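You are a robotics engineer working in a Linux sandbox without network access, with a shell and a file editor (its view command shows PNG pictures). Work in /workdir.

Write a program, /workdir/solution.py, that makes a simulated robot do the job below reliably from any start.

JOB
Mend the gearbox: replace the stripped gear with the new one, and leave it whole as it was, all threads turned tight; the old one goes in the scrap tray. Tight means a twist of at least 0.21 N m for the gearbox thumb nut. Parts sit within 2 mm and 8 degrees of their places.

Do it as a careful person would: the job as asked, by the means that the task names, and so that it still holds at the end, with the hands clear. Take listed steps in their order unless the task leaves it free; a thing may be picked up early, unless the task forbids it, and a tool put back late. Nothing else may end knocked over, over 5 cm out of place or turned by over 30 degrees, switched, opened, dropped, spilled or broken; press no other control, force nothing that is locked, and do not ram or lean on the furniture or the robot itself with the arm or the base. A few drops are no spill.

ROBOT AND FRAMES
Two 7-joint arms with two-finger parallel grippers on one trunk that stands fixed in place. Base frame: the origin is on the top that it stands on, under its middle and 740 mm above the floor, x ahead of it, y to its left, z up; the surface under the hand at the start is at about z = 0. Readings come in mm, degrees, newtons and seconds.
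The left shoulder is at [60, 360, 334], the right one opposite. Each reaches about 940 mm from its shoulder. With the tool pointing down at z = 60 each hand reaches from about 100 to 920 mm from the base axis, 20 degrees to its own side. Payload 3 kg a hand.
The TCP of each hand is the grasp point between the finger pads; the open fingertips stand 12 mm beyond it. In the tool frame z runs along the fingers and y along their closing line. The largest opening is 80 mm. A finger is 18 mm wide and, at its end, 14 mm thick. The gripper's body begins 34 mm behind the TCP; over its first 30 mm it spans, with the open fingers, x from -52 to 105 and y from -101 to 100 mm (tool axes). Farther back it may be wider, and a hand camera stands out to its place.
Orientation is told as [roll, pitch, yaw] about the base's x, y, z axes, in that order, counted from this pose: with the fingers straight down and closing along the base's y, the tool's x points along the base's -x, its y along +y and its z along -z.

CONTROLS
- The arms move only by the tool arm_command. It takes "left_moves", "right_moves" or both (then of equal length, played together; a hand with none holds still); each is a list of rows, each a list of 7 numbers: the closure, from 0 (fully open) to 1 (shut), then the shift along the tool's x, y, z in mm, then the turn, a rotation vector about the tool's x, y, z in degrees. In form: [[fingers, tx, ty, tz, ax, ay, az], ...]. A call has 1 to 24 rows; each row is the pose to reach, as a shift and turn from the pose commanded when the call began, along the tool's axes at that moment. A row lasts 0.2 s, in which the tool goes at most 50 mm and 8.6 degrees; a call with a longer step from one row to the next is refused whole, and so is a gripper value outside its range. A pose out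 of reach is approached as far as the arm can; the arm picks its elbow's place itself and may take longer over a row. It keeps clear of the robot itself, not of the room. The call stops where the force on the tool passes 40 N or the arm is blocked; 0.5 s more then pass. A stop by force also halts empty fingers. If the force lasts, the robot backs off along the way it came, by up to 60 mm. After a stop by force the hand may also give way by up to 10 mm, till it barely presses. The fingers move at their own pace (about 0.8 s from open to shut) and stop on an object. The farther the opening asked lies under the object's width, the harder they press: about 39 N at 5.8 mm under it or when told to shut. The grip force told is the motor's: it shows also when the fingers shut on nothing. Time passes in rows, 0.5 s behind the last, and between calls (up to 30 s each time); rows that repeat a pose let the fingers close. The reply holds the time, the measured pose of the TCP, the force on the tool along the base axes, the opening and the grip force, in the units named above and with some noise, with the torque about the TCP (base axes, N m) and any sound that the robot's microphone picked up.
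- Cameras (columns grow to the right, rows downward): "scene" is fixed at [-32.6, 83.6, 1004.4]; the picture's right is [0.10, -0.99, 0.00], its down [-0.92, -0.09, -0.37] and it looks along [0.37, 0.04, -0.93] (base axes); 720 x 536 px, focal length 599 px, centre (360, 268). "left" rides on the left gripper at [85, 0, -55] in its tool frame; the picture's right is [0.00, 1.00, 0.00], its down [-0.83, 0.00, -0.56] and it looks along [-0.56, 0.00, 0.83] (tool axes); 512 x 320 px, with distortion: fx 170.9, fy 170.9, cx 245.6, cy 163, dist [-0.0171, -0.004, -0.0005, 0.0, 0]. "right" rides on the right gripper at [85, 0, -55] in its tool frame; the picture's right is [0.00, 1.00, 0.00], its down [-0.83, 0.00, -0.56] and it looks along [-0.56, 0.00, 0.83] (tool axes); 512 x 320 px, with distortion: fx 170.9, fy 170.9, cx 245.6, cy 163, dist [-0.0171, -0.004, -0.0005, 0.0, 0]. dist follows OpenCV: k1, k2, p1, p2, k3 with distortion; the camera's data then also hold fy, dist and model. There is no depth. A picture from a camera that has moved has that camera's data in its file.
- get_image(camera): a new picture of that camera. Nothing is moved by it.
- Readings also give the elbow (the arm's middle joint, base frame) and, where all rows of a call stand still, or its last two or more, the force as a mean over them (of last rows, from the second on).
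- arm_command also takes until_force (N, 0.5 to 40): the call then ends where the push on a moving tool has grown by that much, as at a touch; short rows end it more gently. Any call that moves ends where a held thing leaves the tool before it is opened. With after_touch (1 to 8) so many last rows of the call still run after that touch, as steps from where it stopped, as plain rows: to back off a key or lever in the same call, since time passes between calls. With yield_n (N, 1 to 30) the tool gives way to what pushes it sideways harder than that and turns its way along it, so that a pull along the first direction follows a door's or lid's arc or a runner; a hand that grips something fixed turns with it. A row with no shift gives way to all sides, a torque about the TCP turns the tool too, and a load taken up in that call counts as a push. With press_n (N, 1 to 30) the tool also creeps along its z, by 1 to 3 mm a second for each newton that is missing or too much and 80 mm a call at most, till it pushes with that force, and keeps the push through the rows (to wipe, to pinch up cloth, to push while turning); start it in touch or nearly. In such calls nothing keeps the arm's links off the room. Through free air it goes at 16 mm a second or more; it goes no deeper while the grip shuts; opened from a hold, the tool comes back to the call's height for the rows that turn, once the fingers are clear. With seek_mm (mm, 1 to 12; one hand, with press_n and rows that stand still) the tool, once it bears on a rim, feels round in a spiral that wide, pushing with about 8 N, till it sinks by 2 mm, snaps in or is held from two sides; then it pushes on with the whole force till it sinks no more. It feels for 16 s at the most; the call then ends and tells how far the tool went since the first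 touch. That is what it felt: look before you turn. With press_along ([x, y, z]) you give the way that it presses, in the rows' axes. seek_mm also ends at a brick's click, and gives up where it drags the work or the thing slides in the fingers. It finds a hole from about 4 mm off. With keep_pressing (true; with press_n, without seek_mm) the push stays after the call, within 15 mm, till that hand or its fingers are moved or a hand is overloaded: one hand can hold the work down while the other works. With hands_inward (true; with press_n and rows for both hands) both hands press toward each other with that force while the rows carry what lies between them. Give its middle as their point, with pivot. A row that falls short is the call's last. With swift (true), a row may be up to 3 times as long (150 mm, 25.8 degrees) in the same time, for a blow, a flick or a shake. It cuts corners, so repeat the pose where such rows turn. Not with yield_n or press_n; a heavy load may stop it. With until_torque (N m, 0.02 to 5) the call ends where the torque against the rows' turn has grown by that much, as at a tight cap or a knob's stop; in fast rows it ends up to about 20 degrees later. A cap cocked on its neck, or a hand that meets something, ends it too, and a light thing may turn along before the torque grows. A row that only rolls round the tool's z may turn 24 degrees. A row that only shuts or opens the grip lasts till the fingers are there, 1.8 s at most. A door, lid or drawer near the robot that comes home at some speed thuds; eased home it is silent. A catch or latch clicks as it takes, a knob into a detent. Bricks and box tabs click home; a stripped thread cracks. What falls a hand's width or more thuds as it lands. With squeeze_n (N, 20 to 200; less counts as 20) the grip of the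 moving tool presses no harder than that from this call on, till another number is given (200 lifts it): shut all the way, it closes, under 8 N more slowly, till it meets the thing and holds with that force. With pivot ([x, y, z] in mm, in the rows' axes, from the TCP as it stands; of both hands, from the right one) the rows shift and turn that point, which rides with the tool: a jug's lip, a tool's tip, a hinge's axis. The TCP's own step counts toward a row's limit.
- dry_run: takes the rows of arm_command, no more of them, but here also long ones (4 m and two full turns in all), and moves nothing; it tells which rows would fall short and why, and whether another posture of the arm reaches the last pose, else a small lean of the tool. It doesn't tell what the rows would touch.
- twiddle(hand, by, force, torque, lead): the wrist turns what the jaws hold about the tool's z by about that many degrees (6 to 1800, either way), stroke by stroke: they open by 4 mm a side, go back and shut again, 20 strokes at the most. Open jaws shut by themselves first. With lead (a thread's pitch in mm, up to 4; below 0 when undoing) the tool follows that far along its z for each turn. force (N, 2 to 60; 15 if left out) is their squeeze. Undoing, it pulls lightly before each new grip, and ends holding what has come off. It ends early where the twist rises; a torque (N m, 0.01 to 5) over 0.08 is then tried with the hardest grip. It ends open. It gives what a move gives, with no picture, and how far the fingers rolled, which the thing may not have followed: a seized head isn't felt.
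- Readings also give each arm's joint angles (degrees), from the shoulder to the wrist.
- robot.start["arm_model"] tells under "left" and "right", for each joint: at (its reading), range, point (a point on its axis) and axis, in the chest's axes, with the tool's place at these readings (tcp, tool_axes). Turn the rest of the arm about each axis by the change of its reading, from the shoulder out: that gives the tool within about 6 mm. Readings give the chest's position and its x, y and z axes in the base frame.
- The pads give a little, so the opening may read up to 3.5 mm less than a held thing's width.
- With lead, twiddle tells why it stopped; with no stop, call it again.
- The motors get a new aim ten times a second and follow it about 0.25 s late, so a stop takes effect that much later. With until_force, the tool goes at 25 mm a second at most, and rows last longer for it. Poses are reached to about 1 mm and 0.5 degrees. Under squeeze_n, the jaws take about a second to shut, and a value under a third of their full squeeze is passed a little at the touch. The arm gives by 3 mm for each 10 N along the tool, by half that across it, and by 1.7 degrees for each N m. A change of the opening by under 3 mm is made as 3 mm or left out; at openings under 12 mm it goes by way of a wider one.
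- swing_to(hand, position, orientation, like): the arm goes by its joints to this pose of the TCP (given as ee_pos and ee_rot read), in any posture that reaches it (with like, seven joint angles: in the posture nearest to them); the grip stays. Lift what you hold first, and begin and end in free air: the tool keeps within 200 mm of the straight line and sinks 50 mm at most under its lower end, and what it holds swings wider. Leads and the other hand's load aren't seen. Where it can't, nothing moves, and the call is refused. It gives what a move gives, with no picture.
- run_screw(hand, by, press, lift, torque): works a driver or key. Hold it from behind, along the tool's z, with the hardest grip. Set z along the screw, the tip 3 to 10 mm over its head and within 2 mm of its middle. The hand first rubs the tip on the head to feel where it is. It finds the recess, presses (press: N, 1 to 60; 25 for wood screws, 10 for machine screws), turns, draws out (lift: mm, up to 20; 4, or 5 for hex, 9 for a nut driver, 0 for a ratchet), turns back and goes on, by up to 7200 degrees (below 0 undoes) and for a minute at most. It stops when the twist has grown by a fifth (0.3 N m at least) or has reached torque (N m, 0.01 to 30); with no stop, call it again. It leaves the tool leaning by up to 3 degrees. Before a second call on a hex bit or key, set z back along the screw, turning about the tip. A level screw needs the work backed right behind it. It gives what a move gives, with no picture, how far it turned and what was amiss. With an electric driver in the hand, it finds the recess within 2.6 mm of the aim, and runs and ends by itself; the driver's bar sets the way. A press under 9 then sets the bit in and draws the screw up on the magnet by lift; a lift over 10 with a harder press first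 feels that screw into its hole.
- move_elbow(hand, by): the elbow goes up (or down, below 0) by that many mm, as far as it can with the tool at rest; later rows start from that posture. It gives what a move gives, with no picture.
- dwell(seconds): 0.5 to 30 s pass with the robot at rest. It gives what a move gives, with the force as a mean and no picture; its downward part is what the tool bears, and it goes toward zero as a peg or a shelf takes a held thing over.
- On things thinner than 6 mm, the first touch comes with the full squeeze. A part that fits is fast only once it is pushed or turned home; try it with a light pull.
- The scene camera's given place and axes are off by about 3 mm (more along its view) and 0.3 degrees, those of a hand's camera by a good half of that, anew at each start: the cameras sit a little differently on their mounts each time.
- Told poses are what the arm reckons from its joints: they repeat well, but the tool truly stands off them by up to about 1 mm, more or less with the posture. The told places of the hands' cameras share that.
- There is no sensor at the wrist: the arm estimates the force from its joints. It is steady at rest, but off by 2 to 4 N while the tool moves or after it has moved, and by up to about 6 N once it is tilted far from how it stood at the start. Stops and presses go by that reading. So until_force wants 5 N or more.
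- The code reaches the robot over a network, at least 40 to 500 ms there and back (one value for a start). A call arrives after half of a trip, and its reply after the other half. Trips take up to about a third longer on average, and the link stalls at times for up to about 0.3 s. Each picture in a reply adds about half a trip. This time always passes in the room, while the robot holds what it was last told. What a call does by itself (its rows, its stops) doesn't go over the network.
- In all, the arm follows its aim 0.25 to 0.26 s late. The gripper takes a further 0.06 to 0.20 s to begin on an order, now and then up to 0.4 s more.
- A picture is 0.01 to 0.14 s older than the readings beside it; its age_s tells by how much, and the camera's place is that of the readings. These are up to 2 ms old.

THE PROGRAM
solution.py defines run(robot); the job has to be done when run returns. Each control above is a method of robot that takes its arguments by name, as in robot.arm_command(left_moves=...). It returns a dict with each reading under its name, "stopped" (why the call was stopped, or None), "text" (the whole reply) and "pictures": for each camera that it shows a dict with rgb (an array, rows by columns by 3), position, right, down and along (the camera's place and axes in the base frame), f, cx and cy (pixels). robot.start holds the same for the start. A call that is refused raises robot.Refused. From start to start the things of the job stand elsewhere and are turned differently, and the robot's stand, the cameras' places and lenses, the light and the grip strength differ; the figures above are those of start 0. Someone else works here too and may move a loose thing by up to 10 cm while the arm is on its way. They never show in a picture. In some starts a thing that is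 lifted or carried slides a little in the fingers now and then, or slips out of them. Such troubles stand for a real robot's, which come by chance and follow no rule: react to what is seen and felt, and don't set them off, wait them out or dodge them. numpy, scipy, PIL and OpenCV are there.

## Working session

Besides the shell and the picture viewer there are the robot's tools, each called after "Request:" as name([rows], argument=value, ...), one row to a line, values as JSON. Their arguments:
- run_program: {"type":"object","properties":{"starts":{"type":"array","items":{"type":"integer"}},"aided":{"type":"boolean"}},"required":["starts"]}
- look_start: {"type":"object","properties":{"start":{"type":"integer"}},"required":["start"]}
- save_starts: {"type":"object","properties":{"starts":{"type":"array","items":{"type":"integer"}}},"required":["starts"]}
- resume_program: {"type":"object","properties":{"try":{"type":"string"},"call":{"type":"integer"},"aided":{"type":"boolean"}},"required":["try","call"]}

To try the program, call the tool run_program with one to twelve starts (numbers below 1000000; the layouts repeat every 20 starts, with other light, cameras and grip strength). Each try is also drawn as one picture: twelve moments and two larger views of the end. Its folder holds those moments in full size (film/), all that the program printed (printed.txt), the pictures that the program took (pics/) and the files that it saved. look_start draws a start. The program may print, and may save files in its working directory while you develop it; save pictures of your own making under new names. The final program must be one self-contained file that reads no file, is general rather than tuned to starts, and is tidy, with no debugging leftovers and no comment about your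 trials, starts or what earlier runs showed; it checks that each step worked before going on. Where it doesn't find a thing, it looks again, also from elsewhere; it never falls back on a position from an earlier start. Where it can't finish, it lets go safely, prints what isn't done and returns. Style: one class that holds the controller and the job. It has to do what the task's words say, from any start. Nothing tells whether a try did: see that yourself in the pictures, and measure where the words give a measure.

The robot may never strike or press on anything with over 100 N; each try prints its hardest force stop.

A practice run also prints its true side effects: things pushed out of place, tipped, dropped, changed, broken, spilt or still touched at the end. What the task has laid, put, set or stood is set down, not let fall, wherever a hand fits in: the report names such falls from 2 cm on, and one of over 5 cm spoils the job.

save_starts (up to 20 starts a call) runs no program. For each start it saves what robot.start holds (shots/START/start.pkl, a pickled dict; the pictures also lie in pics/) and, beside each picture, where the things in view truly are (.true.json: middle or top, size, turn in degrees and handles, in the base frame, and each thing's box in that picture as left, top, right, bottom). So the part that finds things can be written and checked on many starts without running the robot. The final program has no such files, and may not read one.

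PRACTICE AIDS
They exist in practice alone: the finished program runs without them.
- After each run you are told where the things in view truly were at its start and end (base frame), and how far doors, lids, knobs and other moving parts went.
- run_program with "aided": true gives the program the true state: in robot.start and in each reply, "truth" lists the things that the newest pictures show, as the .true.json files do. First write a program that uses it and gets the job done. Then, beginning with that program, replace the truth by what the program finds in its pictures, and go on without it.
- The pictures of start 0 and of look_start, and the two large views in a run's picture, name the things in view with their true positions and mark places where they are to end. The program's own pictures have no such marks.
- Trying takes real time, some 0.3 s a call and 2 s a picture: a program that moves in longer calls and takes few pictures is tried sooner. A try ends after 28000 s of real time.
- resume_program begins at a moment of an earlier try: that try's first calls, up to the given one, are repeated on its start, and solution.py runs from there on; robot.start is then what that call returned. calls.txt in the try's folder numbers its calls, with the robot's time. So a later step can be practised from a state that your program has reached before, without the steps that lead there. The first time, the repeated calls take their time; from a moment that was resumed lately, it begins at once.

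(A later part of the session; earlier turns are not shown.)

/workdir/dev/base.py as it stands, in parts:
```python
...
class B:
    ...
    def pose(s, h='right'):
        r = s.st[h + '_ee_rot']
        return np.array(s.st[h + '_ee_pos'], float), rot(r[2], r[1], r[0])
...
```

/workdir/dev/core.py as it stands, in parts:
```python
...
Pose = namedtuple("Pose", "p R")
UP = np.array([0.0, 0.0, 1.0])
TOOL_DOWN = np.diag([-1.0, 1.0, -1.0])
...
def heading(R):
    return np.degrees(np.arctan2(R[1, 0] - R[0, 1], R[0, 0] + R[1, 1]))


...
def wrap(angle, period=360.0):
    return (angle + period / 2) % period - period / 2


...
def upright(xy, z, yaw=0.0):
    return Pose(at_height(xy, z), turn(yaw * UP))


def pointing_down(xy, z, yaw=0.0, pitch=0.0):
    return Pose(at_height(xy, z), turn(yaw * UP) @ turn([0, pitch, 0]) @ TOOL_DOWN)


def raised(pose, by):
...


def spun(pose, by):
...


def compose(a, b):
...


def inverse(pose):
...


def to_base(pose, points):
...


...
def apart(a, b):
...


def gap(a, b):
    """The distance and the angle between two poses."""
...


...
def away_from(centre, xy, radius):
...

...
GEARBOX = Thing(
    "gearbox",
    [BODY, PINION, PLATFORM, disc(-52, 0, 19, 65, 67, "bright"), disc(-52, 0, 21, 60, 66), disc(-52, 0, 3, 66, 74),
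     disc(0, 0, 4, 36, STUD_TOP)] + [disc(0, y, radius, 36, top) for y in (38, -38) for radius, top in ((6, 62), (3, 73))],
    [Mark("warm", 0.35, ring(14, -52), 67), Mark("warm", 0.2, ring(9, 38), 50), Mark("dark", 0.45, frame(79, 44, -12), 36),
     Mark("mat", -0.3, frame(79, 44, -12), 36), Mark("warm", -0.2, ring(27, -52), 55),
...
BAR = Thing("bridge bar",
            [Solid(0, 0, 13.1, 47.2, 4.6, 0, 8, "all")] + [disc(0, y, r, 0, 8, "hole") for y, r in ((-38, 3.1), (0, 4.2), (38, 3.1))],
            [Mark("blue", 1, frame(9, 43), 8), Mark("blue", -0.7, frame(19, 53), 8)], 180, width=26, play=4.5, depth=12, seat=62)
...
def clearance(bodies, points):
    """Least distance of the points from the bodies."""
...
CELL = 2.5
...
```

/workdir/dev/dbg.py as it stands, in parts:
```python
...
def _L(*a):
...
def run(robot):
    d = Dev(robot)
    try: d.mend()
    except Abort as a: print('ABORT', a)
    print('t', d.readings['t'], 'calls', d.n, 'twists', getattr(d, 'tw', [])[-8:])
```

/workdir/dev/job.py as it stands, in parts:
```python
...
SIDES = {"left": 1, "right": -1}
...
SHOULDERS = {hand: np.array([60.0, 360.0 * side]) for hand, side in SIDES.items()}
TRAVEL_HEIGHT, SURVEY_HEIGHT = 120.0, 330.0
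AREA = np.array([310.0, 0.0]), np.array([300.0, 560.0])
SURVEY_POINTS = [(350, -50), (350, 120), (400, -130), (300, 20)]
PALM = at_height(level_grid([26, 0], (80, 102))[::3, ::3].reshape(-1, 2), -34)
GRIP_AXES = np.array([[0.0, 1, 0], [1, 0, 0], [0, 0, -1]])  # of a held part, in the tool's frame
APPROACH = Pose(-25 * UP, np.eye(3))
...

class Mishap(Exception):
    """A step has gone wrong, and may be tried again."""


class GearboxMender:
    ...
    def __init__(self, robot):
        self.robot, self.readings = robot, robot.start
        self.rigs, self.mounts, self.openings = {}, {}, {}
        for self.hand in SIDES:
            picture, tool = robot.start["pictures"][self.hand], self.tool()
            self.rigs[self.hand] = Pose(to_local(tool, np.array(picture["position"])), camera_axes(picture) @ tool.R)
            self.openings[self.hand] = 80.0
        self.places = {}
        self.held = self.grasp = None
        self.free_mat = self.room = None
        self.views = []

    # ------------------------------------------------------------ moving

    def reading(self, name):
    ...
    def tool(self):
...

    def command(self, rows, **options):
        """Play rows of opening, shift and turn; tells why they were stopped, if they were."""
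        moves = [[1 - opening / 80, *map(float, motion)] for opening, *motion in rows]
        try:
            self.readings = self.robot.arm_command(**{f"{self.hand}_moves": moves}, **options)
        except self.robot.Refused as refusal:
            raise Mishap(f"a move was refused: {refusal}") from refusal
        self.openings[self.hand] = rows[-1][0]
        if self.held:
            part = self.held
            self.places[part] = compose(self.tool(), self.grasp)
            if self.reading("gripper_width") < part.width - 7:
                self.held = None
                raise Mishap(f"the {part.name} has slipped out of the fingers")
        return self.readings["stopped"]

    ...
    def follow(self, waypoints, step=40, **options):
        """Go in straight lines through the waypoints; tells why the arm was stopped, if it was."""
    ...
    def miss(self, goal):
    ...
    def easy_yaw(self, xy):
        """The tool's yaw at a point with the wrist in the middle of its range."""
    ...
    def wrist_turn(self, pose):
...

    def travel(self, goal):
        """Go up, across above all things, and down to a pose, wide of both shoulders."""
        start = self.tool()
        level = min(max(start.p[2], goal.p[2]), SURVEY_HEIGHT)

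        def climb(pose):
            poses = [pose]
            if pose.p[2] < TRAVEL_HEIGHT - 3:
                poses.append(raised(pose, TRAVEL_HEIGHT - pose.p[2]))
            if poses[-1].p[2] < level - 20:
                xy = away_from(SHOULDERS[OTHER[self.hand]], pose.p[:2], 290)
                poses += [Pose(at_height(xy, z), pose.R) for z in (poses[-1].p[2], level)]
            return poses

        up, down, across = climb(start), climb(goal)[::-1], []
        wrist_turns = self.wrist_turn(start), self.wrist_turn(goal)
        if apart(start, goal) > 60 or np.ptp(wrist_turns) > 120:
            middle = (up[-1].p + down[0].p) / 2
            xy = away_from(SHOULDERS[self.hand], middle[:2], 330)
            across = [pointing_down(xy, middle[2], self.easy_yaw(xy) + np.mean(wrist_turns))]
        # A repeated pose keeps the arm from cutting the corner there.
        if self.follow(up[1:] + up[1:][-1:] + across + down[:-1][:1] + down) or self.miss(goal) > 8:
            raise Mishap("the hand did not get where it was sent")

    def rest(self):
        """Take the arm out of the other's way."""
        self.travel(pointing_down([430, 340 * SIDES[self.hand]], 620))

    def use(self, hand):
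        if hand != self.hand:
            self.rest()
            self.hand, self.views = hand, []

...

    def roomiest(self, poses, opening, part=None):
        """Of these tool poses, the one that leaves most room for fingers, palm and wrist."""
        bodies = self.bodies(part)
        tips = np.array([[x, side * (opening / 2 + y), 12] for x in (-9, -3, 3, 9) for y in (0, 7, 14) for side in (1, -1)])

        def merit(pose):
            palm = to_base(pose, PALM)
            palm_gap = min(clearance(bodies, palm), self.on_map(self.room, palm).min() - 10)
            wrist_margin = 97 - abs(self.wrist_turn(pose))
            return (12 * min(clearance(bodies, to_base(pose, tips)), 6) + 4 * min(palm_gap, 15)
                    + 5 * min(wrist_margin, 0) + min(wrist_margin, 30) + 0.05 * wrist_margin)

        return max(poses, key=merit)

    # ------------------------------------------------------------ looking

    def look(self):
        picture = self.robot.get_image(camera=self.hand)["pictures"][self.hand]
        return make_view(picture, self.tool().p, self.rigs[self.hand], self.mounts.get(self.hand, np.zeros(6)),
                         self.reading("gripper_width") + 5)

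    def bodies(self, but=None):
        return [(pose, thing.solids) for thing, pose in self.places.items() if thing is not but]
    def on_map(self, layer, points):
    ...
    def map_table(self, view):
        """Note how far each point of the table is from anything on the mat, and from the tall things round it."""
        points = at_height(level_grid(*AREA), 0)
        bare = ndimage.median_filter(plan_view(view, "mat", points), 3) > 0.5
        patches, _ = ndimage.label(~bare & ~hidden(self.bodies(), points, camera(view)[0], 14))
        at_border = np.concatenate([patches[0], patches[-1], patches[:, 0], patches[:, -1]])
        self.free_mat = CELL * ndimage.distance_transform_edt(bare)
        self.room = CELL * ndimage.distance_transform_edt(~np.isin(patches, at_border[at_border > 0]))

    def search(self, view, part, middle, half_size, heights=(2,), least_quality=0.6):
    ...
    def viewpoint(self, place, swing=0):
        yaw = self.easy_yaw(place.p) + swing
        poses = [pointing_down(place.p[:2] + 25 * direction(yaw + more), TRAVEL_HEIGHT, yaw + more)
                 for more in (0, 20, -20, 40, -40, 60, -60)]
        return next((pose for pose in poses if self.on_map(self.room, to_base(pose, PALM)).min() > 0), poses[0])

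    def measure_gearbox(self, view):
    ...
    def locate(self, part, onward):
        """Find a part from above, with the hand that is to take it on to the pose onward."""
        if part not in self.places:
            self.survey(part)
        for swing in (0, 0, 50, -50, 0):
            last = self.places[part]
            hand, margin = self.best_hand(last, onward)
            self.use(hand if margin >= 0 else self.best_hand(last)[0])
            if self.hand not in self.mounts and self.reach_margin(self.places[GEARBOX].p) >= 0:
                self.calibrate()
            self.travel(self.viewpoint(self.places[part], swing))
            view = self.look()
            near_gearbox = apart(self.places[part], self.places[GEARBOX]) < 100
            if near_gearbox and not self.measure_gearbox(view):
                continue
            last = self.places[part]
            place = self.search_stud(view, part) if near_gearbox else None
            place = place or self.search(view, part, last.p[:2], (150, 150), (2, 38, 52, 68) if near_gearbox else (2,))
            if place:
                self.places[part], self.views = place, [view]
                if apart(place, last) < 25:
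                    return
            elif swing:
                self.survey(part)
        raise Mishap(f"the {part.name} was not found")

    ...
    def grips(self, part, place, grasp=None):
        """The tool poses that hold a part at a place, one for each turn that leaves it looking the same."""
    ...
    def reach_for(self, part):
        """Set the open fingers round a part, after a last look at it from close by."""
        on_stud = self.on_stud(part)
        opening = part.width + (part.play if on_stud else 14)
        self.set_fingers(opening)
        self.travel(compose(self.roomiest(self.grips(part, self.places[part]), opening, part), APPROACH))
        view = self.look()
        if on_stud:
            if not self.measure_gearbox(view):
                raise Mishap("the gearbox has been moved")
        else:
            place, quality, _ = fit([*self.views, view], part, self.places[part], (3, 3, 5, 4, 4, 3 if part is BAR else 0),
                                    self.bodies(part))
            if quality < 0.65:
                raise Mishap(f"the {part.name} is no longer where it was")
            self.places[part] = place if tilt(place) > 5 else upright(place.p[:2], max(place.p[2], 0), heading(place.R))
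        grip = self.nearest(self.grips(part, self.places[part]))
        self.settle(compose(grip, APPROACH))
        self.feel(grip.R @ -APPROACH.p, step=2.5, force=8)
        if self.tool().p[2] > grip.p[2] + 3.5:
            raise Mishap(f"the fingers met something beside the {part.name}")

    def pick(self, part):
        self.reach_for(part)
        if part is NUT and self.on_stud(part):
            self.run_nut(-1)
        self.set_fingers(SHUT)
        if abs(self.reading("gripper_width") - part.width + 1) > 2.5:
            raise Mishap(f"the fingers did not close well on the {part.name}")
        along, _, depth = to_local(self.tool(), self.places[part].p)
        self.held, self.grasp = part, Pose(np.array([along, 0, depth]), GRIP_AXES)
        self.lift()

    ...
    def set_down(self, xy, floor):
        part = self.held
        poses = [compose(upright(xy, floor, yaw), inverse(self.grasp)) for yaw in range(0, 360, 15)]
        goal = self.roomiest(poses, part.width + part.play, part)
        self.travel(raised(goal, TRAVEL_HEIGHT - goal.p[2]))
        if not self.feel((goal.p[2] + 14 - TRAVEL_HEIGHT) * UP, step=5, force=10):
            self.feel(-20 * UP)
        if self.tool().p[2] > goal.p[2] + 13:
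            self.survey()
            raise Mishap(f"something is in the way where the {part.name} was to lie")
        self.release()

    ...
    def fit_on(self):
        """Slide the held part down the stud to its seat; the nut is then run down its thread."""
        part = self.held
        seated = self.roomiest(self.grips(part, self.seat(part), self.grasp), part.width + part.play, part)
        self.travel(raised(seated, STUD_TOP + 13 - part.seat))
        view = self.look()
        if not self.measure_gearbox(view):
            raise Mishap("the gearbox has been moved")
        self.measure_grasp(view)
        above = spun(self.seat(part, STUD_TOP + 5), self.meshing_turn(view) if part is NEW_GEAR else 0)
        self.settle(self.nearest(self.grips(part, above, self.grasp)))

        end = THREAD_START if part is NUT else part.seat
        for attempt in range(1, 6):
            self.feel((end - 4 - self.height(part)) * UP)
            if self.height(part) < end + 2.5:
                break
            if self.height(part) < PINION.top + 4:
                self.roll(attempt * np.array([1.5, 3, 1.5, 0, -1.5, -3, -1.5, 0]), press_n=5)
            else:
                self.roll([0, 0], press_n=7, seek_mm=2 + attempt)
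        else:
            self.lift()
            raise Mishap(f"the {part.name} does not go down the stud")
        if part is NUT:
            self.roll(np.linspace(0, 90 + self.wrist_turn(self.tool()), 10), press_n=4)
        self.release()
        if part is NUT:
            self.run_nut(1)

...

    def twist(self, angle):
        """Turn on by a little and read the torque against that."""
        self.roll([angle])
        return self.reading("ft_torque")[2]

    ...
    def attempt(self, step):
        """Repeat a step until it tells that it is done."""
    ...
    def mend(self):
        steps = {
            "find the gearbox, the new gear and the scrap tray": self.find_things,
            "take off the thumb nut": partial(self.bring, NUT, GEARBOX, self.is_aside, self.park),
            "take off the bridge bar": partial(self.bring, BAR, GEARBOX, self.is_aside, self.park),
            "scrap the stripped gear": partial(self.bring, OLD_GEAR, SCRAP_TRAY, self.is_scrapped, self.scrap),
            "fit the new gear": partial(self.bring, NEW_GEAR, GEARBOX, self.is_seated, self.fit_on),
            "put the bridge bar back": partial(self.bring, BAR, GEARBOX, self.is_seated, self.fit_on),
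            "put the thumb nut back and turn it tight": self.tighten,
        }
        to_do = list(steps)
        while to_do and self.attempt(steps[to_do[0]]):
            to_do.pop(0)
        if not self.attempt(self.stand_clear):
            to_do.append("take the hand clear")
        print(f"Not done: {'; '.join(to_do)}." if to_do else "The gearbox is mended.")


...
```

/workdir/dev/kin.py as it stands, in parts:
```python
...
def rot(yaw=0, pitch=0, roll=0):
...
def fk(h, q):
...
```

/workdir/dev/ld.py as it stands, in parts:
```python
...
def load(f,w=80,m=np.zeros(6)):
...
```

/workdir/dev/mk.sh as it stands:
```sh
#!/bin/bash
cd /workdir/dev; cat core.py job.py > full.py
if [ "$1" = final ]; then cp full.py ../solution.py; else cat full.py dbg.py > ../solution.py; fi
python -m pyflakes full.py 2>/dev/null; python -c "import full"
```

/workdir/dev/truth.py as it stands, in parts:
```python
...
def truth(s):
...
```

```bash
cd /workdir && ls runs/015_start4 runs/015_start4/film | head -40; grep -n "lean\|hardest" runs/014_start*/log.txt runs/014_start*/calls.txt | cut -c1-260 | head; cat dev/mont.py
```

```text
runs/015_start4:
calls.txt
film
film.png
pics
printed.txt
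solution.py

runs/015_start4/film:
00_0s.png
01_0s.png
02_6s.png
03_6s.png
04_6s.png
05_6s.png
06_11s.png
07_11s.png
08_11s.png
09_11s.png
10_13s.png
11_13s.png
runs/014_start1/log.txt:282:   #143 t272 l n20  [358.5 118.2 433.8] [0.1, -0.5, -44.3] F [1.1, 0.1, 0.5] Tz 0.02 w 30.0 g 0.0 stopped in row 14 (left hand): the arm was blocked (forearm on something outside); the commanded pose is now the measured one left joi
runs/014_start1/log.txt:288:   #144 t273 l n8  [358.2 118.8 435.4] [0.2, -0.5, -44.1] F [0.6, -0.3, 0.3] Tz 0.07 w 30.0 g 0.0 stopped in row 2 (left hand): the arm was blocked (forearm on something outside); the commanded pose is now the measured one left join
runs/014_start1/log.txt:294:   #145 t274 l n8  [357.7 119.7 436.5] [0.4, -0.3, -43.8] F [0.5, 0.4, 1.1] Tz 0.03 w 30.0 g 0.1 stopped in row 2 (left hand): the arm was blocked (forearm on something outside); the commanded pose is now the measured one left joint
runs/014_start1/log.txt:300:   #146 t274 l n8  [357.1 122.1 438.3] [0.8, 0.0, -43.2] F [0.2, -0.1, -0.2] Tz 0.03 w 30.0 g 0.1 stopped in row 2 (left hand): the arm was blocked (forearm on something outside); the commanded pose is now the measured one left join
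runs/014_start1/log.txt:306:   #147 t276 l n8  [356.2 123.  439.9] [1.1, 0.0, -43.1] F [0.7, -0.8, 2.1] Tz -0.06 w 30.0 g 0.1 stopped in row 2 (left hand): the arm was blocked (forearm on something outside); the commanded pose is now the measured one left join
runs/014_start1/log.txt:312:   #148 t278 l n8  [362.8 142.8 457.4] [1.0, -0.2, -38.8] F [0.7, 0.1, 1.7] Tz 0.22 w 30.0 g 0.1 stopped in row 3 (left hand): the arm was blocked (forearm on something outside); the commanded pose is now the measured one left joint
runs/014_start2/log.txt:3:   #1 t3 l n12  [435.5 303.2 586.5] [-0.3, -0.1, -1.0] F [0.0, -0.3, -0.5] Tz 0.1 w 80.1 g 0.1 stopped in row 12 (left hand): the arm was blocked (forearm on something outside); the commanded pose is now the measured one left joints a
runs/014_start2/log.txt:7:   #2 t5 l n2  [433.2 322.2 605.5] [-0.2, -0.1, -0.6] F [-0.6, -0.6, -0.5] Tz -0.09 w 80.1 g 0.0 stopped in row 2 (left hand): the arm was blocked (forearm on something outside); the commanded pose is now the measured one left joints 
runs/014_start2/log.txt:11:   #3 t6 l n1  [430.1 340.1 620.7] [-0.3, -0.2, -0.1] F [0.9, -1.0, -1.6] Tz -0.06 w 80.1 g 0.1  left joints allow a turn about the tool's z of: [300.0, -120.0] hardest press of base, trunk or arm so far: 47 N
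runs/014_start2/log.txt:13:   #4 t9 r n10  [349.8 -49.6 329.7] [-0.3, 20.0, -0.1] F [0.0, 0.1, 0.2] Tz -0.03 w 80.1 g 0.1  right joints allow a turn about the tool's z of: [90.0, -240.0] hardest press of base, trunk or arm so far: 47 N
import sys
from PIL import Image, ImageDraw
out=sys.argv[1]; cols=int(sys.argv[2]); sc=float(sys.argv[3]); fs=sys.argv[4:]
ims=[Image.open(f).convert('RGB') for f in fs]
w=int(max(i.width for i in ims)*sc); h=int(max(i.height for i in ims)*sc)
im=Image.new('RGB',(w*cols,h*((len(fs)+cols-1)//cols)))
for k,(a,f) in enumerate(zip(ims,fs)):
    a=a.resize((int(a.width*sc),int(a.height*sc)),Image.LANCZOS); ImageDraw.Draw(a).text((4,4),f[-34:],fill='red'); im.paste(a,((k%cols)*w,(k//cols)*h))
im.save(out)
```

View /workdir/runs/015_start4/film.png

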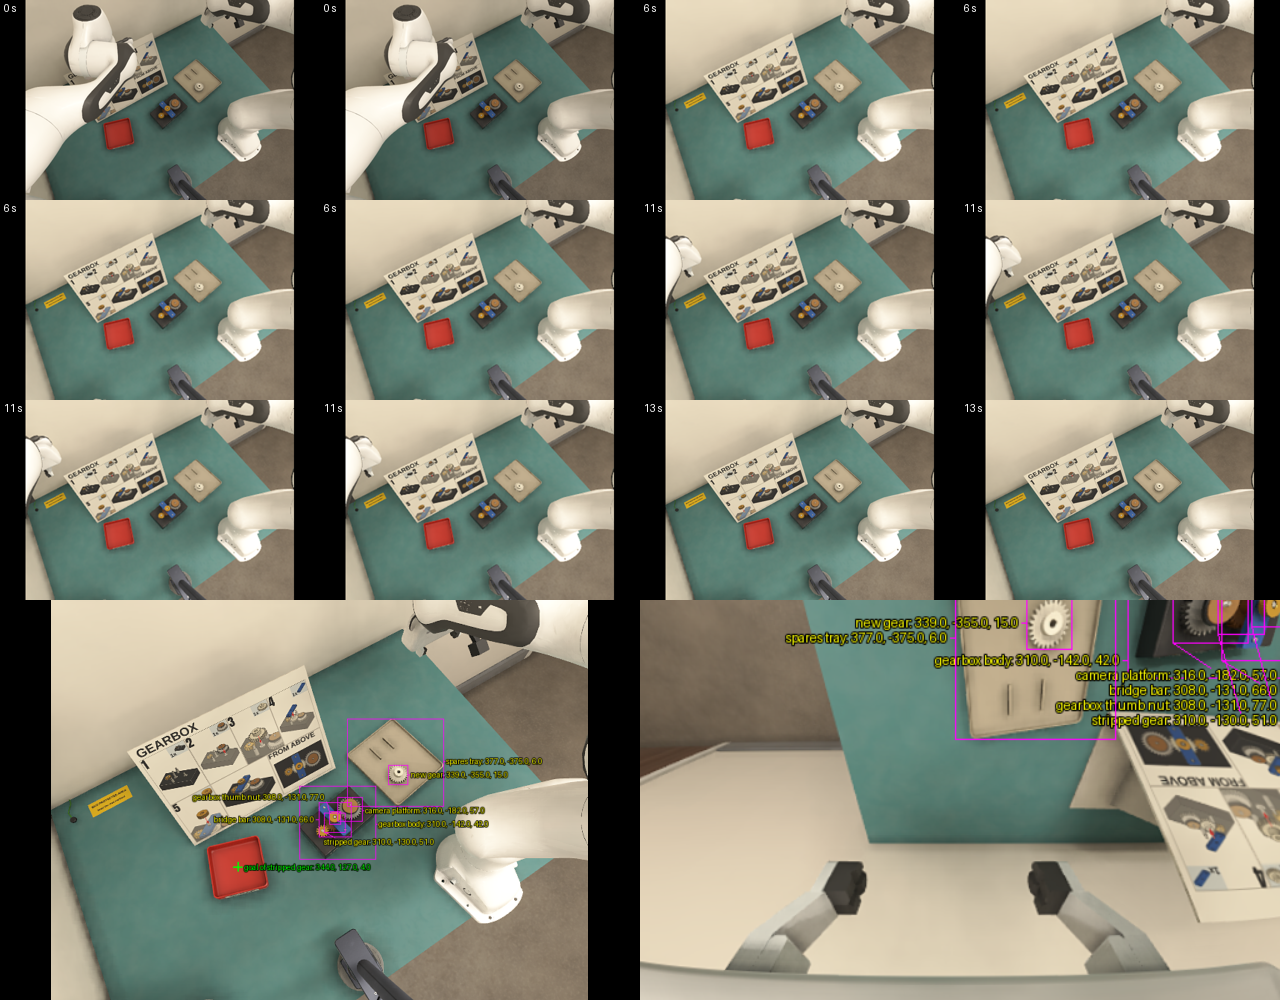

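```bash
cd /workdir && grep -l "slipped\|left the tool" runs/*/printed.txt runs/*/log.txt runs/*/calls.txt 2>/dev/null; grep -n "slipped\|left the tool" runs/*/printed.txt runs/*/log.txt | cut -c1-250 | head -20; python dev/lg.py 014_start4 44 70 | sed 's/[a-z]* joints allow.*//' | cut -c1-190; ls runs
```

```text
runs/014_start4/printed.txt
runs/014_start4/log.txt
runs/014_start4/printed.txt:6:Trying again: the thumb nut has slipped out of the fingers.
runs/014_start4/log.txt:87:   #51 t116 r n9  [ 291.8 -103.9  120.3] [0.0, 0.0, 63.9] F [-0.4, -1.3, 0.5] Tz 0.09 w 0.0 g 35.5 stopped in row 4 (right hand): the held thing left the tool; the commanded pose is now the measured one right joints allow a
runs/014_start4/log.txt:88:!! MISHAP the thumb nut has slipped out of the fingers
 #44 t104 r n9 [307.3 -130. 92. ] [0.2,0.0,145.0] F [-6.7,3.9,2.5] Tz -0.05 w 26.5 g 46.2 
 #45 t107 r n10 [308.8 -131.3 91.4] [-0.2,0.2,-35.7] F [0.2,-1.0,0.3] Tz 0.06 w 36.4 g 0.0 
 #46 t110 r n9 [307.8 -130.5 91.3] [0.2,-0.3,144.7] F [-4.5,2.3,-0.2] Tz -0.02 w 26.5 g 45.7 
 #47 t112 r n6 [308.9 -131.6 93. ] [-0.1,0.0,54.3] F [0.6,-0.8,0.7] Tz -0.05 w 36.7 g 0.0 
 #48 look right w 36.7 tcp [308.9,-131.6,93.0] 
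 #49 t113 r n1 [308.2 -131. 92.8] [-0.1,0.0,54.5] F [-1.5,1.7,1.4] Tz -0.04 w 26.5 g 46.3 
> lift 
 #50 t114 r n4 {'uf': 12} [308.5 -131.3 104. ] [-0.1,0.0,54.4] F [-0.6,-1.2,-0.9] Tz -0.13 w 26.5 g 46.1 
 grasp [-0.7 0. 14.6] [0. 0. 0.] 
> park 
> set_down 
 #51 t116 r n9 [291.8 -103.9 120.3] [0.0,0.0,63.9] F [-0.4,-1.3,0.5] Tz 0.09 w 0.0 g 35.5 stopped in row 4: the held thing left the tool; the commanded pose is now the measured one 
!! MISHAP the thumb nut has slipped out of the fingers 
 #52 t117 r n1 [291.9 -104. 120.3] [0.0,0.0,63.9] F [-0.3,-1.4,0.5] Tz 0.07 w 36.0 g 0.1 
> bring thumb nut gearbox 
> locate thumb nut 
 #53 t118 r n1 [304.6 -81.8 120. ] [0.0,0.1,60.0] F [-1.0,-2.2,0.5] Tz 0.1 w 36.0 g 0.1 
 #54 look right w 36.0 tcp [304.6,-81.8,120.0] 
 #55 t119 r n1 [322.2 -110.3 120.2] [0.0,-0.1,54.4] F [-0.8,2.7,0.1] Tz -0.06 w 36.0 g 0.0 
 #56 look right w 36.0 tcp [322.2,-110.3,120.2] 
 = [308.1 -130.7 78.1] yaw 99.1 tilt 0.0 
> pick thumb nut 
> reach_for thumb nut 
 #57 t120 r n1 [322.1 -110.1 120.2] [-0.1,-0.1,54.4] F [-0.8,2.6,0.2] Tz -0.06 w 36.0 g 0.1 
 #58 t121 r n2 [308.7 -131.2 117.1] [0.0,-0.2,39.2] F [-0.4,0.5,0.8] Tz 0.03 w 36.0 g 0.0 
 #59 look right w 36.0 tcp [308.7,-131.2,117.1] 
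 #60 t122 r n1 [307.8 -130.5 118.3] [-0.1,-0.1,39.4] F [-1.2,-0.2,0.5] Tz 0.06 w 36.0 g 0.1 
 #61 t122 r n1 [308.6 -130.1 117.1] [0.1,0.4,39.1] F [-1.9,0.0,0.6] Tz 0.01 w 36.0 g 0.0 
 #62 t123 r n1 [308.4 -130.7 117.7] [0.1,0.3,39.2] F [-2.0,0.0,0.1] Tz 0.01 w 36.0 g 0.1 
 #63 t126 r n10 {'uf': 8} [308.6 -130.7 93.1] [0.3,-0.1,39.1] F [0.0,-1.6,0.0] Tz 0.02 w 36.0 g 0.1 
> run_nut 
 #64 t128 r n6 [307.9 -130.8 92.1] [-0.1,0.3,-35.7] F [-1.7,-0.6,1.4] Tz 0.06 w 36.0 g 0.0 
 #65 t130 r n9 [308.1 -131.1 92.2] [0.1,-0.1,145.0] F [-1.3,-1.9,0.3] Tz 0.01 w 26.5 g 46.2 
 #66 t133 r n10 [308.3 -130.5 92.7] [0.1,0.0,-35.9] F [-0.5,0.1,-0.5] Tz 0.03 w 36.4 g 0.1 
 #67 t136 r n9 [308. -132.2 92.2] [0.0,-0.4,144.7] F [-3.1,-2.2,-0.1] Tz -0.02 w 26.5 g 46.0 
 #68 t138 r n6 [308.2 -130.9 92.5] [0.3,-0.3,54.3] F [-1.2,-1.0,1.2] Tz -0.04 w 36.7 g 0.1 
 #69 look right w 36.7 tcp [308.2,-130.9,92.5] 
 #70 t140 r n1 [308. -130.7 92.5] [0.4,-0.2,54.5] F [-3.1,0.2,1.8] Tz -0.01 w 26.5 g 46.0 
> lift 
002_start0
003_start0
004_start0
005_start0
006_start0
007_start0
008_start0
009_start0
010_start0
011_start1
011_start11
011_start12
011_start13
011_start16
011_start17
011_start18
011_start2
011_start3
011_start4
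011_start8
011_start9
012_start0
012_start12
012_start2
012_start22
013_start0
013_start1
013_start13
013_start9
014_start1
014_start2
014_start3
014_start4
014_start5
014_start6
014_start7
014_start8
015_start4
```

```bash
cd /workdir && python dev/mont.py /tmp/scenes.png 5 0.42 $(for i in $(seq 0 19); do ls shots/$i/pics/*scene.png; done) && cat dev/truth.py | head -40
```

```text
import json,glob,numpy as np
def truth(s):
    T={}
    for f in glob.glob(f'/workdir/shots/{s%20}/pics/*.true.json'):
        for t in json.load(open(f))['things']: T[t['name']]=t
    return T
if __name__=='__main__':
  for s in range(20):
    T=truth(s); o=[]
    for n in ('gearbox body','gearbox thumb nut','camera platform','bridge bar','new gear','stripped gear','spares tray','scrap tray'):
        t=T.get(n); o.append('-' if not t else f"{[int(x) for x in t['centre'][:2]]}{[int(x) for x in t['size']] if s<4 or 1 else ''}{int(t['yaw'])}".replace(' ',''))
    print(s,*o)
```

View /tmp/scenes.png

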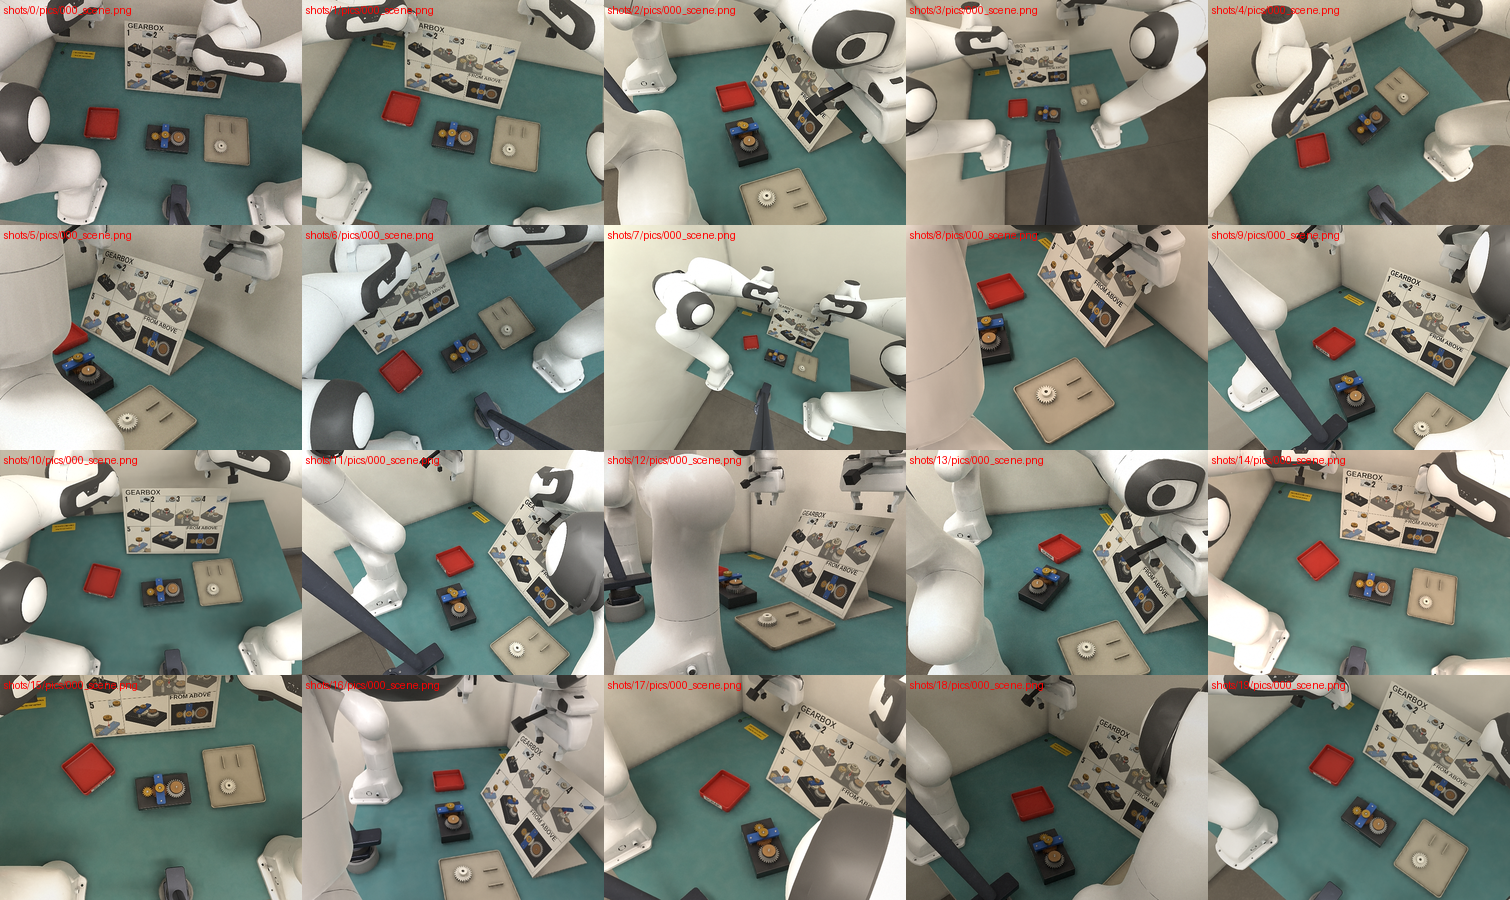

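```bash
cd /workdir && grep -h -A1 "^> measure_grasp" -A12 runs/01[34]_*/log.txt | grep "^   grasp" | tr -s ' ' | tr '\n' ';' ; echo; tail -qn1 runs/01[34]_*/printed.txt; cd dev; cat > t20.py <<'EOF'
import numpy as np, pickle
from kin import *
np.set_printoptions(precision=0, suppress=True, linewidth=200)
like=[0,-10,0,85,0,105,0]
def near(h,p,R,like):
    def f(q):
        a,b,_=fk(h,q); return [*(a-p),*(Rot.from_matrix(R.T@b).as_rotvec()*300),*(0.01*(q-np.array(like)))]
    return least_squares(f,np.array(like,float)).x
qr=near('left',np.array([540,330,570]),rot(0),like); print(qr,fk('left',qr)[2][3])
for i in range(20):
    s=pickle.load(open(f'/workdir/shots/{i}/start.pkl','rb')); q0=np.array(s['left_joint angles'])
    P=np.array([[*fk('left',q0+(qr-q0)*t)[0],*fk('left',q0+(qr-q0)*t)[2][3]] for t in np.linspace(0,1,11)])
    print(i,P[0,:3],'maxx',P[:,0].max().round(),'minz',P[:,2].min().round(),'elbow y',P[:,4].max().round(), P[2,:3],P[5,:3])
for yaw in (-140,-63,20):
  q0=near('left',np.array([350,0,180]),rot(yaw),[50,0,0,130,0,50,0]); print(q0)
  print(np.array([[*fk('left',q0+(qr-q0)*t)[0],*fk('left',q0+(qr-q0)*t)[2][3]] for t in np.linspace(0,1,6)]).tolist().__repr__()[:0], [np.round([*fk('left',q0+(qr-q0)*t)[0],fk('left',q0+(qr-q0)*t)[2][3][1]]).tolist() for t in np.linspace(0,1,6)])
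EOF
python t20.py; python - <<'EOF'
import sys; sys.path.insert(0,'/workdir/dev')
from truth import *
for s in range(20):
    T=truth(s); o=[]
    for n in ('gearbox thumb nut','new gear','scrap tray','gearbox leaflet'):
        t=T.get(n)
        if not t: o.append('-'); continue
        c=np.array(t['centre'][:2]); o.append(f"{n[-4:]} {c.round().astype(int).tolist()} y{t['yaw']:.0f} L{np.linalg.norm(c-[60,360]):.0f} R{np.linalg.norm(c-[60,-360]):.0f}")
    print(s,*o,sep=' | ')
EOF
```

```text
 grasp [ 0.8 0. 12.2] [0. 0. 0.]; grasp [ 0.2 0. 15. ] [0. 0. 0.]; grasp [-0.1 0. 14.2] [0. 0. 0.]; grasp [-1. 0. 14.] [0. 0. 0.]; grasp [-0.9 0. 12.5] [0. 0. 0.]; grasp [ 0.1 0. 14.8] [0. 0. 0.]; grasp [ 0.3 0. 24. ] [0. 0. 0.]; grasp [-0.4 0. 12.2] [0. 0. 0.]; grasp [-0.1 0. 30.3] [0. 0. 0.]; grasp [ 0. 0. 14.4] [0. 0. 0.]; grasp [ 0.4 0. 17.5] [0. 0. 0.]; grasp [ 0.2 0. 24.5] [0. 0. 0.]; grasp [-0.1 0. 12. ] [0. 0. 0.]; grasp [-0.7 0. 11.6] [0. 0. 0.]; grasp [-0.3 0. 15. ] [0. 0. 0.]; grasp [-0.1 0. 14.7] [0. 0. 0.]; grasp [-0. 0. 24.9] [0. 0. 0.]; grasp [ 0.2 0. 12. ] [0. 0. 0.]; grasp [-0.1 0. 14.8] [0. 0. 0.]; grasp [ 0.3 0. 13. ] [0. 0. 0.]; grasp [ 2. 0. 14.] [0. 0. 0.];
t 432.9 calls 227 cpu 10
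t 337.5 calls 177 cpu 11
t 438.9 calls 241 cpu 10
t 466.6 calls 251 cpu 10
t 277.9 calls 148 twists []
t 426.9 calls 233 twists [0.41, 0.42, 0.25, 0.12, 0.44, 0.58, 0.57, 0.28]
t 305.4 calls 169 twists []
t 499.8 calls 312 twists [0.01, 0.0, 0.29, 0.04, 0.05, 0.49, 0.43, 0.65]
t 459.0 calls 228 twists [0.06, 0.11, 0.02, 0.01, 0.04, 0.49, 0.66, 0.59]
t 483.9 calls 229 twists [-0.05, 0.04, 0.11, 0.27, 0.32, 0.33, 0.48, 0.5]
t 457.9 calls 228 twists [0.19, 0.19, 0.11, 0.12, 0.32, 0.48, 0.72, 0.71]
t 223.6 calls 98 twists []
[  1. -11.   2.  96.   0.  95.   3.] [ 78. 357. 660.]
0 [535. 394. 336.] maxx 557.0 minz 336.0 elbow y 361.0 [548. 382. 382.] [557. 363. 453.]
1 [564. 287. 272.] maxx 582.0 minz 272.0 elbow y 357.0 [577. 294. 330.] [581. 307. 420.]
2 [485.  16. 332.] maxx 559.0 minz 332.0 elbow y 357.0 [522.  73. 380.] [555. 168. 453.]
3 [493. 215. 274.] maxx 552.0 minz 274.0 elbow y 357.0 [521. 226. 331.] [547. 257. 421.]
4 [485.  14. 328.] maxx 560.0 minz 328.0 elbow y 357.0 [523.  71. 377.] [556. 166. 451.]
5 [511. 228. 284.] maxx 557.0 minz 284.0 elbow y 357.0 [535. 243. 338.] [555. 272. 425.]
6 [542. 112. 281.] maxx 578.0 minz 281.0 elbow y 357.0 [565. 151. 338.] [578. 218. 426.]
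7 [523. 201. 301.] maxx 559.0 minz 301.0 elbow y 357.0 [543. 222. 353.] [559. 260. 434.]
8 [515. 431. 312.] maxx 554.0 minz 312.0 elbow y 361.0 [535. 414. 362.] [552. 383. 440.]
9 [448. 457. 345.] maxx 540.0 minz 345.0 elbow y 358.0 [478. 438. 392.] [514. 402. 461.]
10 [588. 229. 290.] maxx 596.0 minz 290.0 elbow y 357.0 [595. 248. 346.] [590. 279. 431.]
11 [445. 503. 335.] maxx 540.0 minz 335.0 elbow y 358.0 [480. 478. 383.] [518. 428. 455.]
12 [551. 101. 295.] maxx 581.0 minz 295.0 elbow y 357.0 [571. 145. 350.] [581. 215. 434.]
13 [632. 109. 287.] maxx 635.0 minz 287.0 elbow y 357.0 [635. 156. 348.] [618. 226. 437.]
14 [617. 303. 252.] maxx 621.0 minz 252.0 elbow y 357.0 [621. 308. 316.] [608. 316. 413.]
15 [592. 306. 271.] maxx 600.0 minz 271.0 elbow y 357.0 [599. 310. 330.] [594. 317. 421.]
16 [415. 442. 362.] maxx 540.0 minz 362.0 elbow y 359.0 [449. 428. 408.] [492. 398. 473.]
17 [594. 260. 280.] maxx 600.0 minz 280.0 elbow y 357.0 [600. 273. 337.] [593. 294. 426.]
18 [470. 268. 346.] maxx 540.0 minz 346.0 elbow y 359.0 [494. 275. 391.] [521. 292. 460.]
19 [464. 352. 307.] maxx 540.0 minz 307.0 elbow y 358.0 [493. 347. 360.] [524. 340. 440.]
[ 51.   0.   1. 144.   0.  36. -89.]
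 [[350.0, -0.0, 180.0, 296.0], [432.0, 30.0, 249.0, 314.0], [499.0, 85.0, 325.0, 330.0], [543.0, 160.0, 407.0, 343.0], [557.0, 245.0, 489.0, 352.0], [540.0, 330.0, 570.0, 357.0]]
[ 51.   0.   1. 144.   0.  36. -12.]
 [[350.0, -0.0, 180.0, 296.0], [432.0, 30.0, 249.0, 314.0], [499.0, 85.0, 325.0, 330.0], [543.0, 160.0, 407.0, 343.0], [557.0, 245.0, 489.0, 352.0], [540.0, 330.0, 570.0, 357.0]]
[ 51.   0.   1. 144.   0.  36.  71.]
 [[350.0, 0.0, 180.0, 296.0], [432.0, 30.0, 249.0, 314.0], [499.0, 85.0, 325.0, 330.0], [543.0, 160.0, 407.0, 343.0], [557.0, 245.0, 489.0, 352.0], [540.0, 330.0, 570.0, 357.0]]
0 |  nut [255, 62] y-90 L356 R465 | gear [250, -165] y-90 L558 R272 | tray [299, 325] y-88 L242 R725 | flet [566, 43] y-90 L597 R647
1 |  nut [312, 15] y-88 L427 R452 | gear [314, -212] y-88 L626 R294 | tray [386, 247] y-91 L345 R689 | flet [580, 55] y-91 L603 R665
2 |  nut [305, -88] y-90 L511 R366 | gear [300, -315] y-90 L716 R244 | tray [333, 135] y-91 L354 R565 | flet [552, 19] y-81 L599 R621
3 |  nut [203, 13] y-105 L375 R399 | gear [250, -265] y-90 L653 R212 | tray [286, 199] y-96 L277 R603 | flet [538, 5] y-95 L595 R601
4 |  nut [308, -131] y-81 L550 R338 | gear [339, -355] y-81 L768 R279 | tray [344, 127] y-108 L367 R564 | flet [545, -18] y-91 L615 R593
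5 |  nut [305, 12] y-90 L426 R445 | gear [300, -215] y-90 L623 R280 | tray [365, 228] y-90 L332 R662 | flet [575, 66] y-82 L593 R668
6 |  nut [255, -38] y-90 L443 R376 | gear [250, -265] y-90 L653 R212 | tray [318, 212] y-77 L297 R627 | flet [545, 66] y-87 L567 R646
7 |  nut [305, 12] y-90 L426 R445 | gear [300, -215] y-90 L623 R280 | tray [363, 246] y-61 L324 R678 | flet [587, -70] y-95 L680 R602
8 |  nut [256, 95] y-107 L330 R495 | gear [300, -165] y-90 L577 R309 | tray [375, 280] y-93 L325 R713 | flet [630, 97] y-91 L628 R731
9 |  nut [196, 91] y-113 L301 R471 | gear [250, -165] y-90 L558 R272 | tray [335, 312] y-90 L279 R726 | flet [566, 53] y-89 L592 R653
10 |  nut [305, 12] y-90 L426 R445 | gear [300, -215] y-90 L623 R280 | tray [387, 247] y-110 L346 R689 | flet [585, -81] y-96 L686 R595
11 |  nut [234, 151] y-105 L272 R540 | gear [300, -115] y-90 L532 R343 | tray [367, 333] y-96 L308 R758 | flet [589, 71] y-100 L603 R682
12 |  nut [305, -38] y-90 L467 R405 | gear [300, -265] y-90 L669 R258 | tray [339, 213] y-81 L315 R637 | flet [603, -165] y-97 L755 R577
13 |  nut [292, -60] y-137 L480 R379 | gear [343, -334] y-85 L749 R284 | tray [391, 138] y-64 L399 R598 | flet [620, -110] y-89 L731 R613
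14 |  nut [305, 12] y-90 L426 R445 | gear [300, -215] y-90 L623 R280 | tray [375, 244] y-125 L336 R681 | flet [610, -20] y-88 L669 R647
15 |  nut [309, 13] y-89 L427 R448 | gear [307, -214] y-89 L625 R287 | tray [414, 235] y-56 L375 R692 | flet [620, 2] y-91 L665 R667
16 |  nut [305, 112] y-90 L349 R532 | gear [300, -115] y-90 L532 R343 | tray [339, 365] y-92 L279 R777 | flet [577, 55] y-85 L600 R663
17 |  nut [314, 27] y-118 L419 R463 | gear [320, -243] y-90 L657 R285 | tray [371, 270] y-80 L324 R703 | flet [615, 3] y-90 L660 R663
18 |  nut [238, 40] y-113 L366 R438 | gear [300, -215] y-90 L623 R280 | tray [348, 245] y-112 L310 R670 | flet [606, 11] y-93 L648 R660
19 |  nut [309, 68] y-89 L384 R495 | gear [308, -159] y-89 L575 R319 | tray [407, 304] y-84 L351 R749 | flet [619, 35] y-92 L647 R684
```

```bash
cd /workdir/dev && cp job.py job_v14.py && cp core.py core_v14.py && python - <<'EOF'
import re
s=open('job.py').read()
def rep(a,b):
    global s
    assert s.count(a)==1,(s.count(a),a)
    s=s.replace(a,b)
rep('''TRAVEL_HEIGHT, SURVEY_HEIGHT = 120.0, 330.0
''','''TRAVEL_HEIGHT, SURVEY_HEIGHT = 120.0, 330.0
GATE = np.array([350.0, 0.0, 170.0])  # between the shoulders: here an arm rises or comes down
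REST, REST_POSTURE = np.array([540.0, 330.0, 570.0]), [0, -10, 0, 95, 0, 95, 0]
''')
rep('''        self.views = []

    # ----''','''        self.views, self.tried_grips = [], []

    # ----''')
a=s.index('    def travel(self, goal):'); b=s.index('    def use(self, hand):')
s=s[:a]+'''    def travel(self, goal):
        """Go up, across above all things and wide of the shoulder, and then gently down to a pose."""
        start = self.tool()
        up, down = (raised(pose, max(TRAVEL_HEIGHT - pose.p[2], 0)) for pose in (start, goal))
        # A repeated pose keeps the arm from cutting the corner there.
        waypoints = [up, up] if up.p[2] > start.p[2] + 3 else []
        wrist_turns = self.wrist_turn(start), self.wrist_turn(goal)
        changes_level = is_high(start) != is_high(goal)
        if changes_level or apart(start, goal) > 60 or np.ptp(wrist_turns) > 120:
            middle = GATE if changes_level else (up.p + down.p) / 2
            xy = away_from(SHOULDERS[self.hand], middle[:2], 330)
            waypoints.append(pointing_down(xy, middle[2], self.easy_yaw(xy) + np.mean(wrist_turns)))
        stopped = self.follow([*waypoints, down])
        if not stopped and goal.p[2] < down.p[2] - 3:
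            stopped = self.follow([goal], 5, until_force=14)
        if stopped or self.miss(goal) > 8:
            raise Mishap("the hand did not get where it was sent")

    def rest(self):
        """Take the arm out of the other's way, with its elbow tucked in."""
        if not is_high(self.tool()):
            self.travel(pointing_down(GATE[:2], GATE[2], self.easy_yaw(GATE)))
        place = REST * [1, SIDES[self.hand], 1]
        self.call("swing_to", hand=self.hand, position=place.tolist(), orientation=[0, 0, 0], like=REST_POSTURE)
        if np.linalg.norm(self.tool().p - place) > 20:
            raise Mishap("the arm did not get out of the way")

'''+s[b:]
rep('''class Mishap(Exception):''','''def is_high(pose):
    return pose.p[2] > GATE[2] + 30


class Mishap(Exception):''')
rep('''    def command(self, rows, **options):
        """Play rows of opening, shift and turn; tells why they were stopped, if they were."""
        moves = [[1 - opening / 80, *map(float, motion)] for opening, *motion in rows]
        try:
            self.readings = self.robot.arm_command(**{f"{self.hand}_moves": moves}, **options)
        except self.robot.Refused as refusal:
            raise Mishap(f"a move was refused: {refusal}") from refusal
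''','''    def call(self, control, **arguments):
        try:
            self.readings = getattr(self.robot, control)(**arguments)
        except self.robot.Refused as refusal:
            raise Mishap(f"a move was refused: {refusal}") from refusal

    def command(self, rows, **options):
        """Play rows of opening, shift and turn; tells why they were stopped, if they were."""
        moves = [[1 - opening / 80, *map(float, motion)] for opening, *motion in rows]
        self.call("arm_command", **{f"{self.hand}_moves": moves}, **options)
''')
a=s.index('    def roomiest('); b=s.index('    # ------------------------------------------------------------ looking')
s=s[:a]+'''    def roomiest(self, poses, part, opening):
        """Of these tool poses at a part, the one that leaves most room for fingers, palm and wrist.

        The first pose is favoured for the bar, which so keeps its ends where they were."""
        bodies = self.bodies(part)
        tips = np.array([[x, side * (opening / 2 + y), 12] for x in (-9, -3, 3, 9) for y in (0, 7, 14) for side in (1, -1)])

        def merit(pose):
            palm = to_base(pose, PALM)
            palm_gap = min(clearance(bodies, palm), self.on_map(self.room, palm).min() - 10)
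            wrist_margin = 97 - abs(self.wrist_turn(pose))
            failures = sum(max(gap(pose, tried)) < 20 for tried in self.tried_grips)
            return (12 * min(clearance(bodies, to_base(pose, tips)), 6) + np.interp(palm_gap, (-300, -10, 15), (-4450, -100, 0))
                    + np.interp(wrist_margin, (-83, 0, 30, 97), (-500, 0, 31, 35))
                    + 150 * (part is BAR and pose is poses[0]) - 40 * failures)

        return max(poses, key=merit)

'''+s[b:]
rep('''        self.free_mat = CELL * ndimage.distance_transform_edt(bare)
        self.room = CELL * ndimage.distance_transform_edt(~np.isin(patches, at_border[at_border > 0]))
''','''        tall = np.isin(patches, at_border[at_border > 0])
        self.free_mat = CELL * ndimage.distance_transform_edt(bare)
        self.room = CELL * (ndimage.distance_transform_edt(~tall) - ndimage.distance_transform_edt(tall))
''')
rep('''        return next((pose for pose in poses if self.on_map(self.room, to_base(pose, PALM)).min() > 0), poses[0])
''','''        return max(poses, key=lambda pose: min(self.on_map(self.room, to_base(pose, PALM)).min(), -20))
''')
rep('''                self.places[part], self.views = place, [view]
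''','''                change = heading(last.R.T @ place.R)
                self.places[part], self.views = spun(place, wrap(change, part.period) - change), [view]
''')
rep('''        self.travel(compose(self.roomiest(self.grips(part, self.places[part]), opening, part), APPROACH))
''','''        grip = self.roomiest(self.grips(part, self.places[part]), part, opening)
        self.tried_grips.append(grip)
        self.travel(compose(grip, APPROACH))
''')
rep('''        self.held, self.grasp = part, Pose(np.array([along, 0, depth]), GRIP_AXES)
''','''        self.held, self.grasp, self.tried_grips = part, Pose(np.array([along, 0, depth]), GRIP_AXES), []
''')
rep('''        poses = [compose(upright(xy, floor, yaw), inverse(self.grasp)) for yaw in range(0, 360, 15)]
        goal = self.roomiest(poses, part.width + part.play, part)
''','''        yaws = heading(self.places[GEARBOX].R) + np.arange(0, 360, 15)
        goal = self.roomiest([compose(upright(xy, floor, yaw), inverse(self.grasp)) for yaw in yaws], part, part.width + part.play)
''')
rep('''self.grasp), part.width + part.play, part)
        self.travel(raised(seated''','''self.grasp), part, part.width + part.play)
        self.travel(raised(seated''')
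rep('''        if not self.attempt(self.stand_clear):
''','''        if not self.attempt(self.stand_clear):
''')
open('job.py','w').write(s)

s=open('dbg.py').read()
a=s.index('    def command(self'); b=s.index('    def twist(')
s=s[:a]+'''    emax = 0
    def call(self, control, **o):
        try:
            return super().call(control, **o)
        finally:
            self.n += 1; t = self.tool(); rows = o.pop(self.hand + '_moves', []); r = self.readings
            E = np.array(self.reading('elbow')); self.emax = max(self.emax, abs(E[1]))
            extra = [l for l in r['text'].split('\\n') if not l.startswith(('left_', 'right_', 'chest', 't:', 'stopped')) and not any(k in l for k in ('mean', 'stops so', 'joints allow', 'head pan'))]
            _L(f"   #{self.n} t{r['t']:.0f} {self.hand[0]}", f'n{len(rows)}' if rows else control, (o if rows else '') or '', t.p, self.reading('ee_rot'), 'F', self.reading('contact_force'), 'Tz', self.reading('ft_torque')[2], 'w', self.reading('gripper_width'), 'Ey %.0f' % E[1], (r['stopped'] or '').split(';')[0], *extra)
'''+s[b:]
s=s.replace("'calls', d.n,","'calls', d.n, 'emax', d.emax,")
open('dbg.py','w').write(s)
EOF
./mk.sh; python - <<'EOF'
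import sys; sys.path.insert(0,'/workdir/dev')
from full import *
for yaw in (103,90,67,43):
    g=compose(upright([0,0],62,yaw),inverse(Pose(12*UP,GRIP_AXES))); print(yaw, heading(g.R@TOOL_DOWN))
EOF
```

```text
103 13.000000000000007
90 -1.2722218725854067e-14
67 -23.000000000000007
43 -47.0
```

```bash
cd /workdir/dev && sed -i 's/to_base(pose, PALM)).min(), -20))/to_base(pose, PALM)).min(), 0))/' job.py && ./mk.sh
```

```text
(no output)
```

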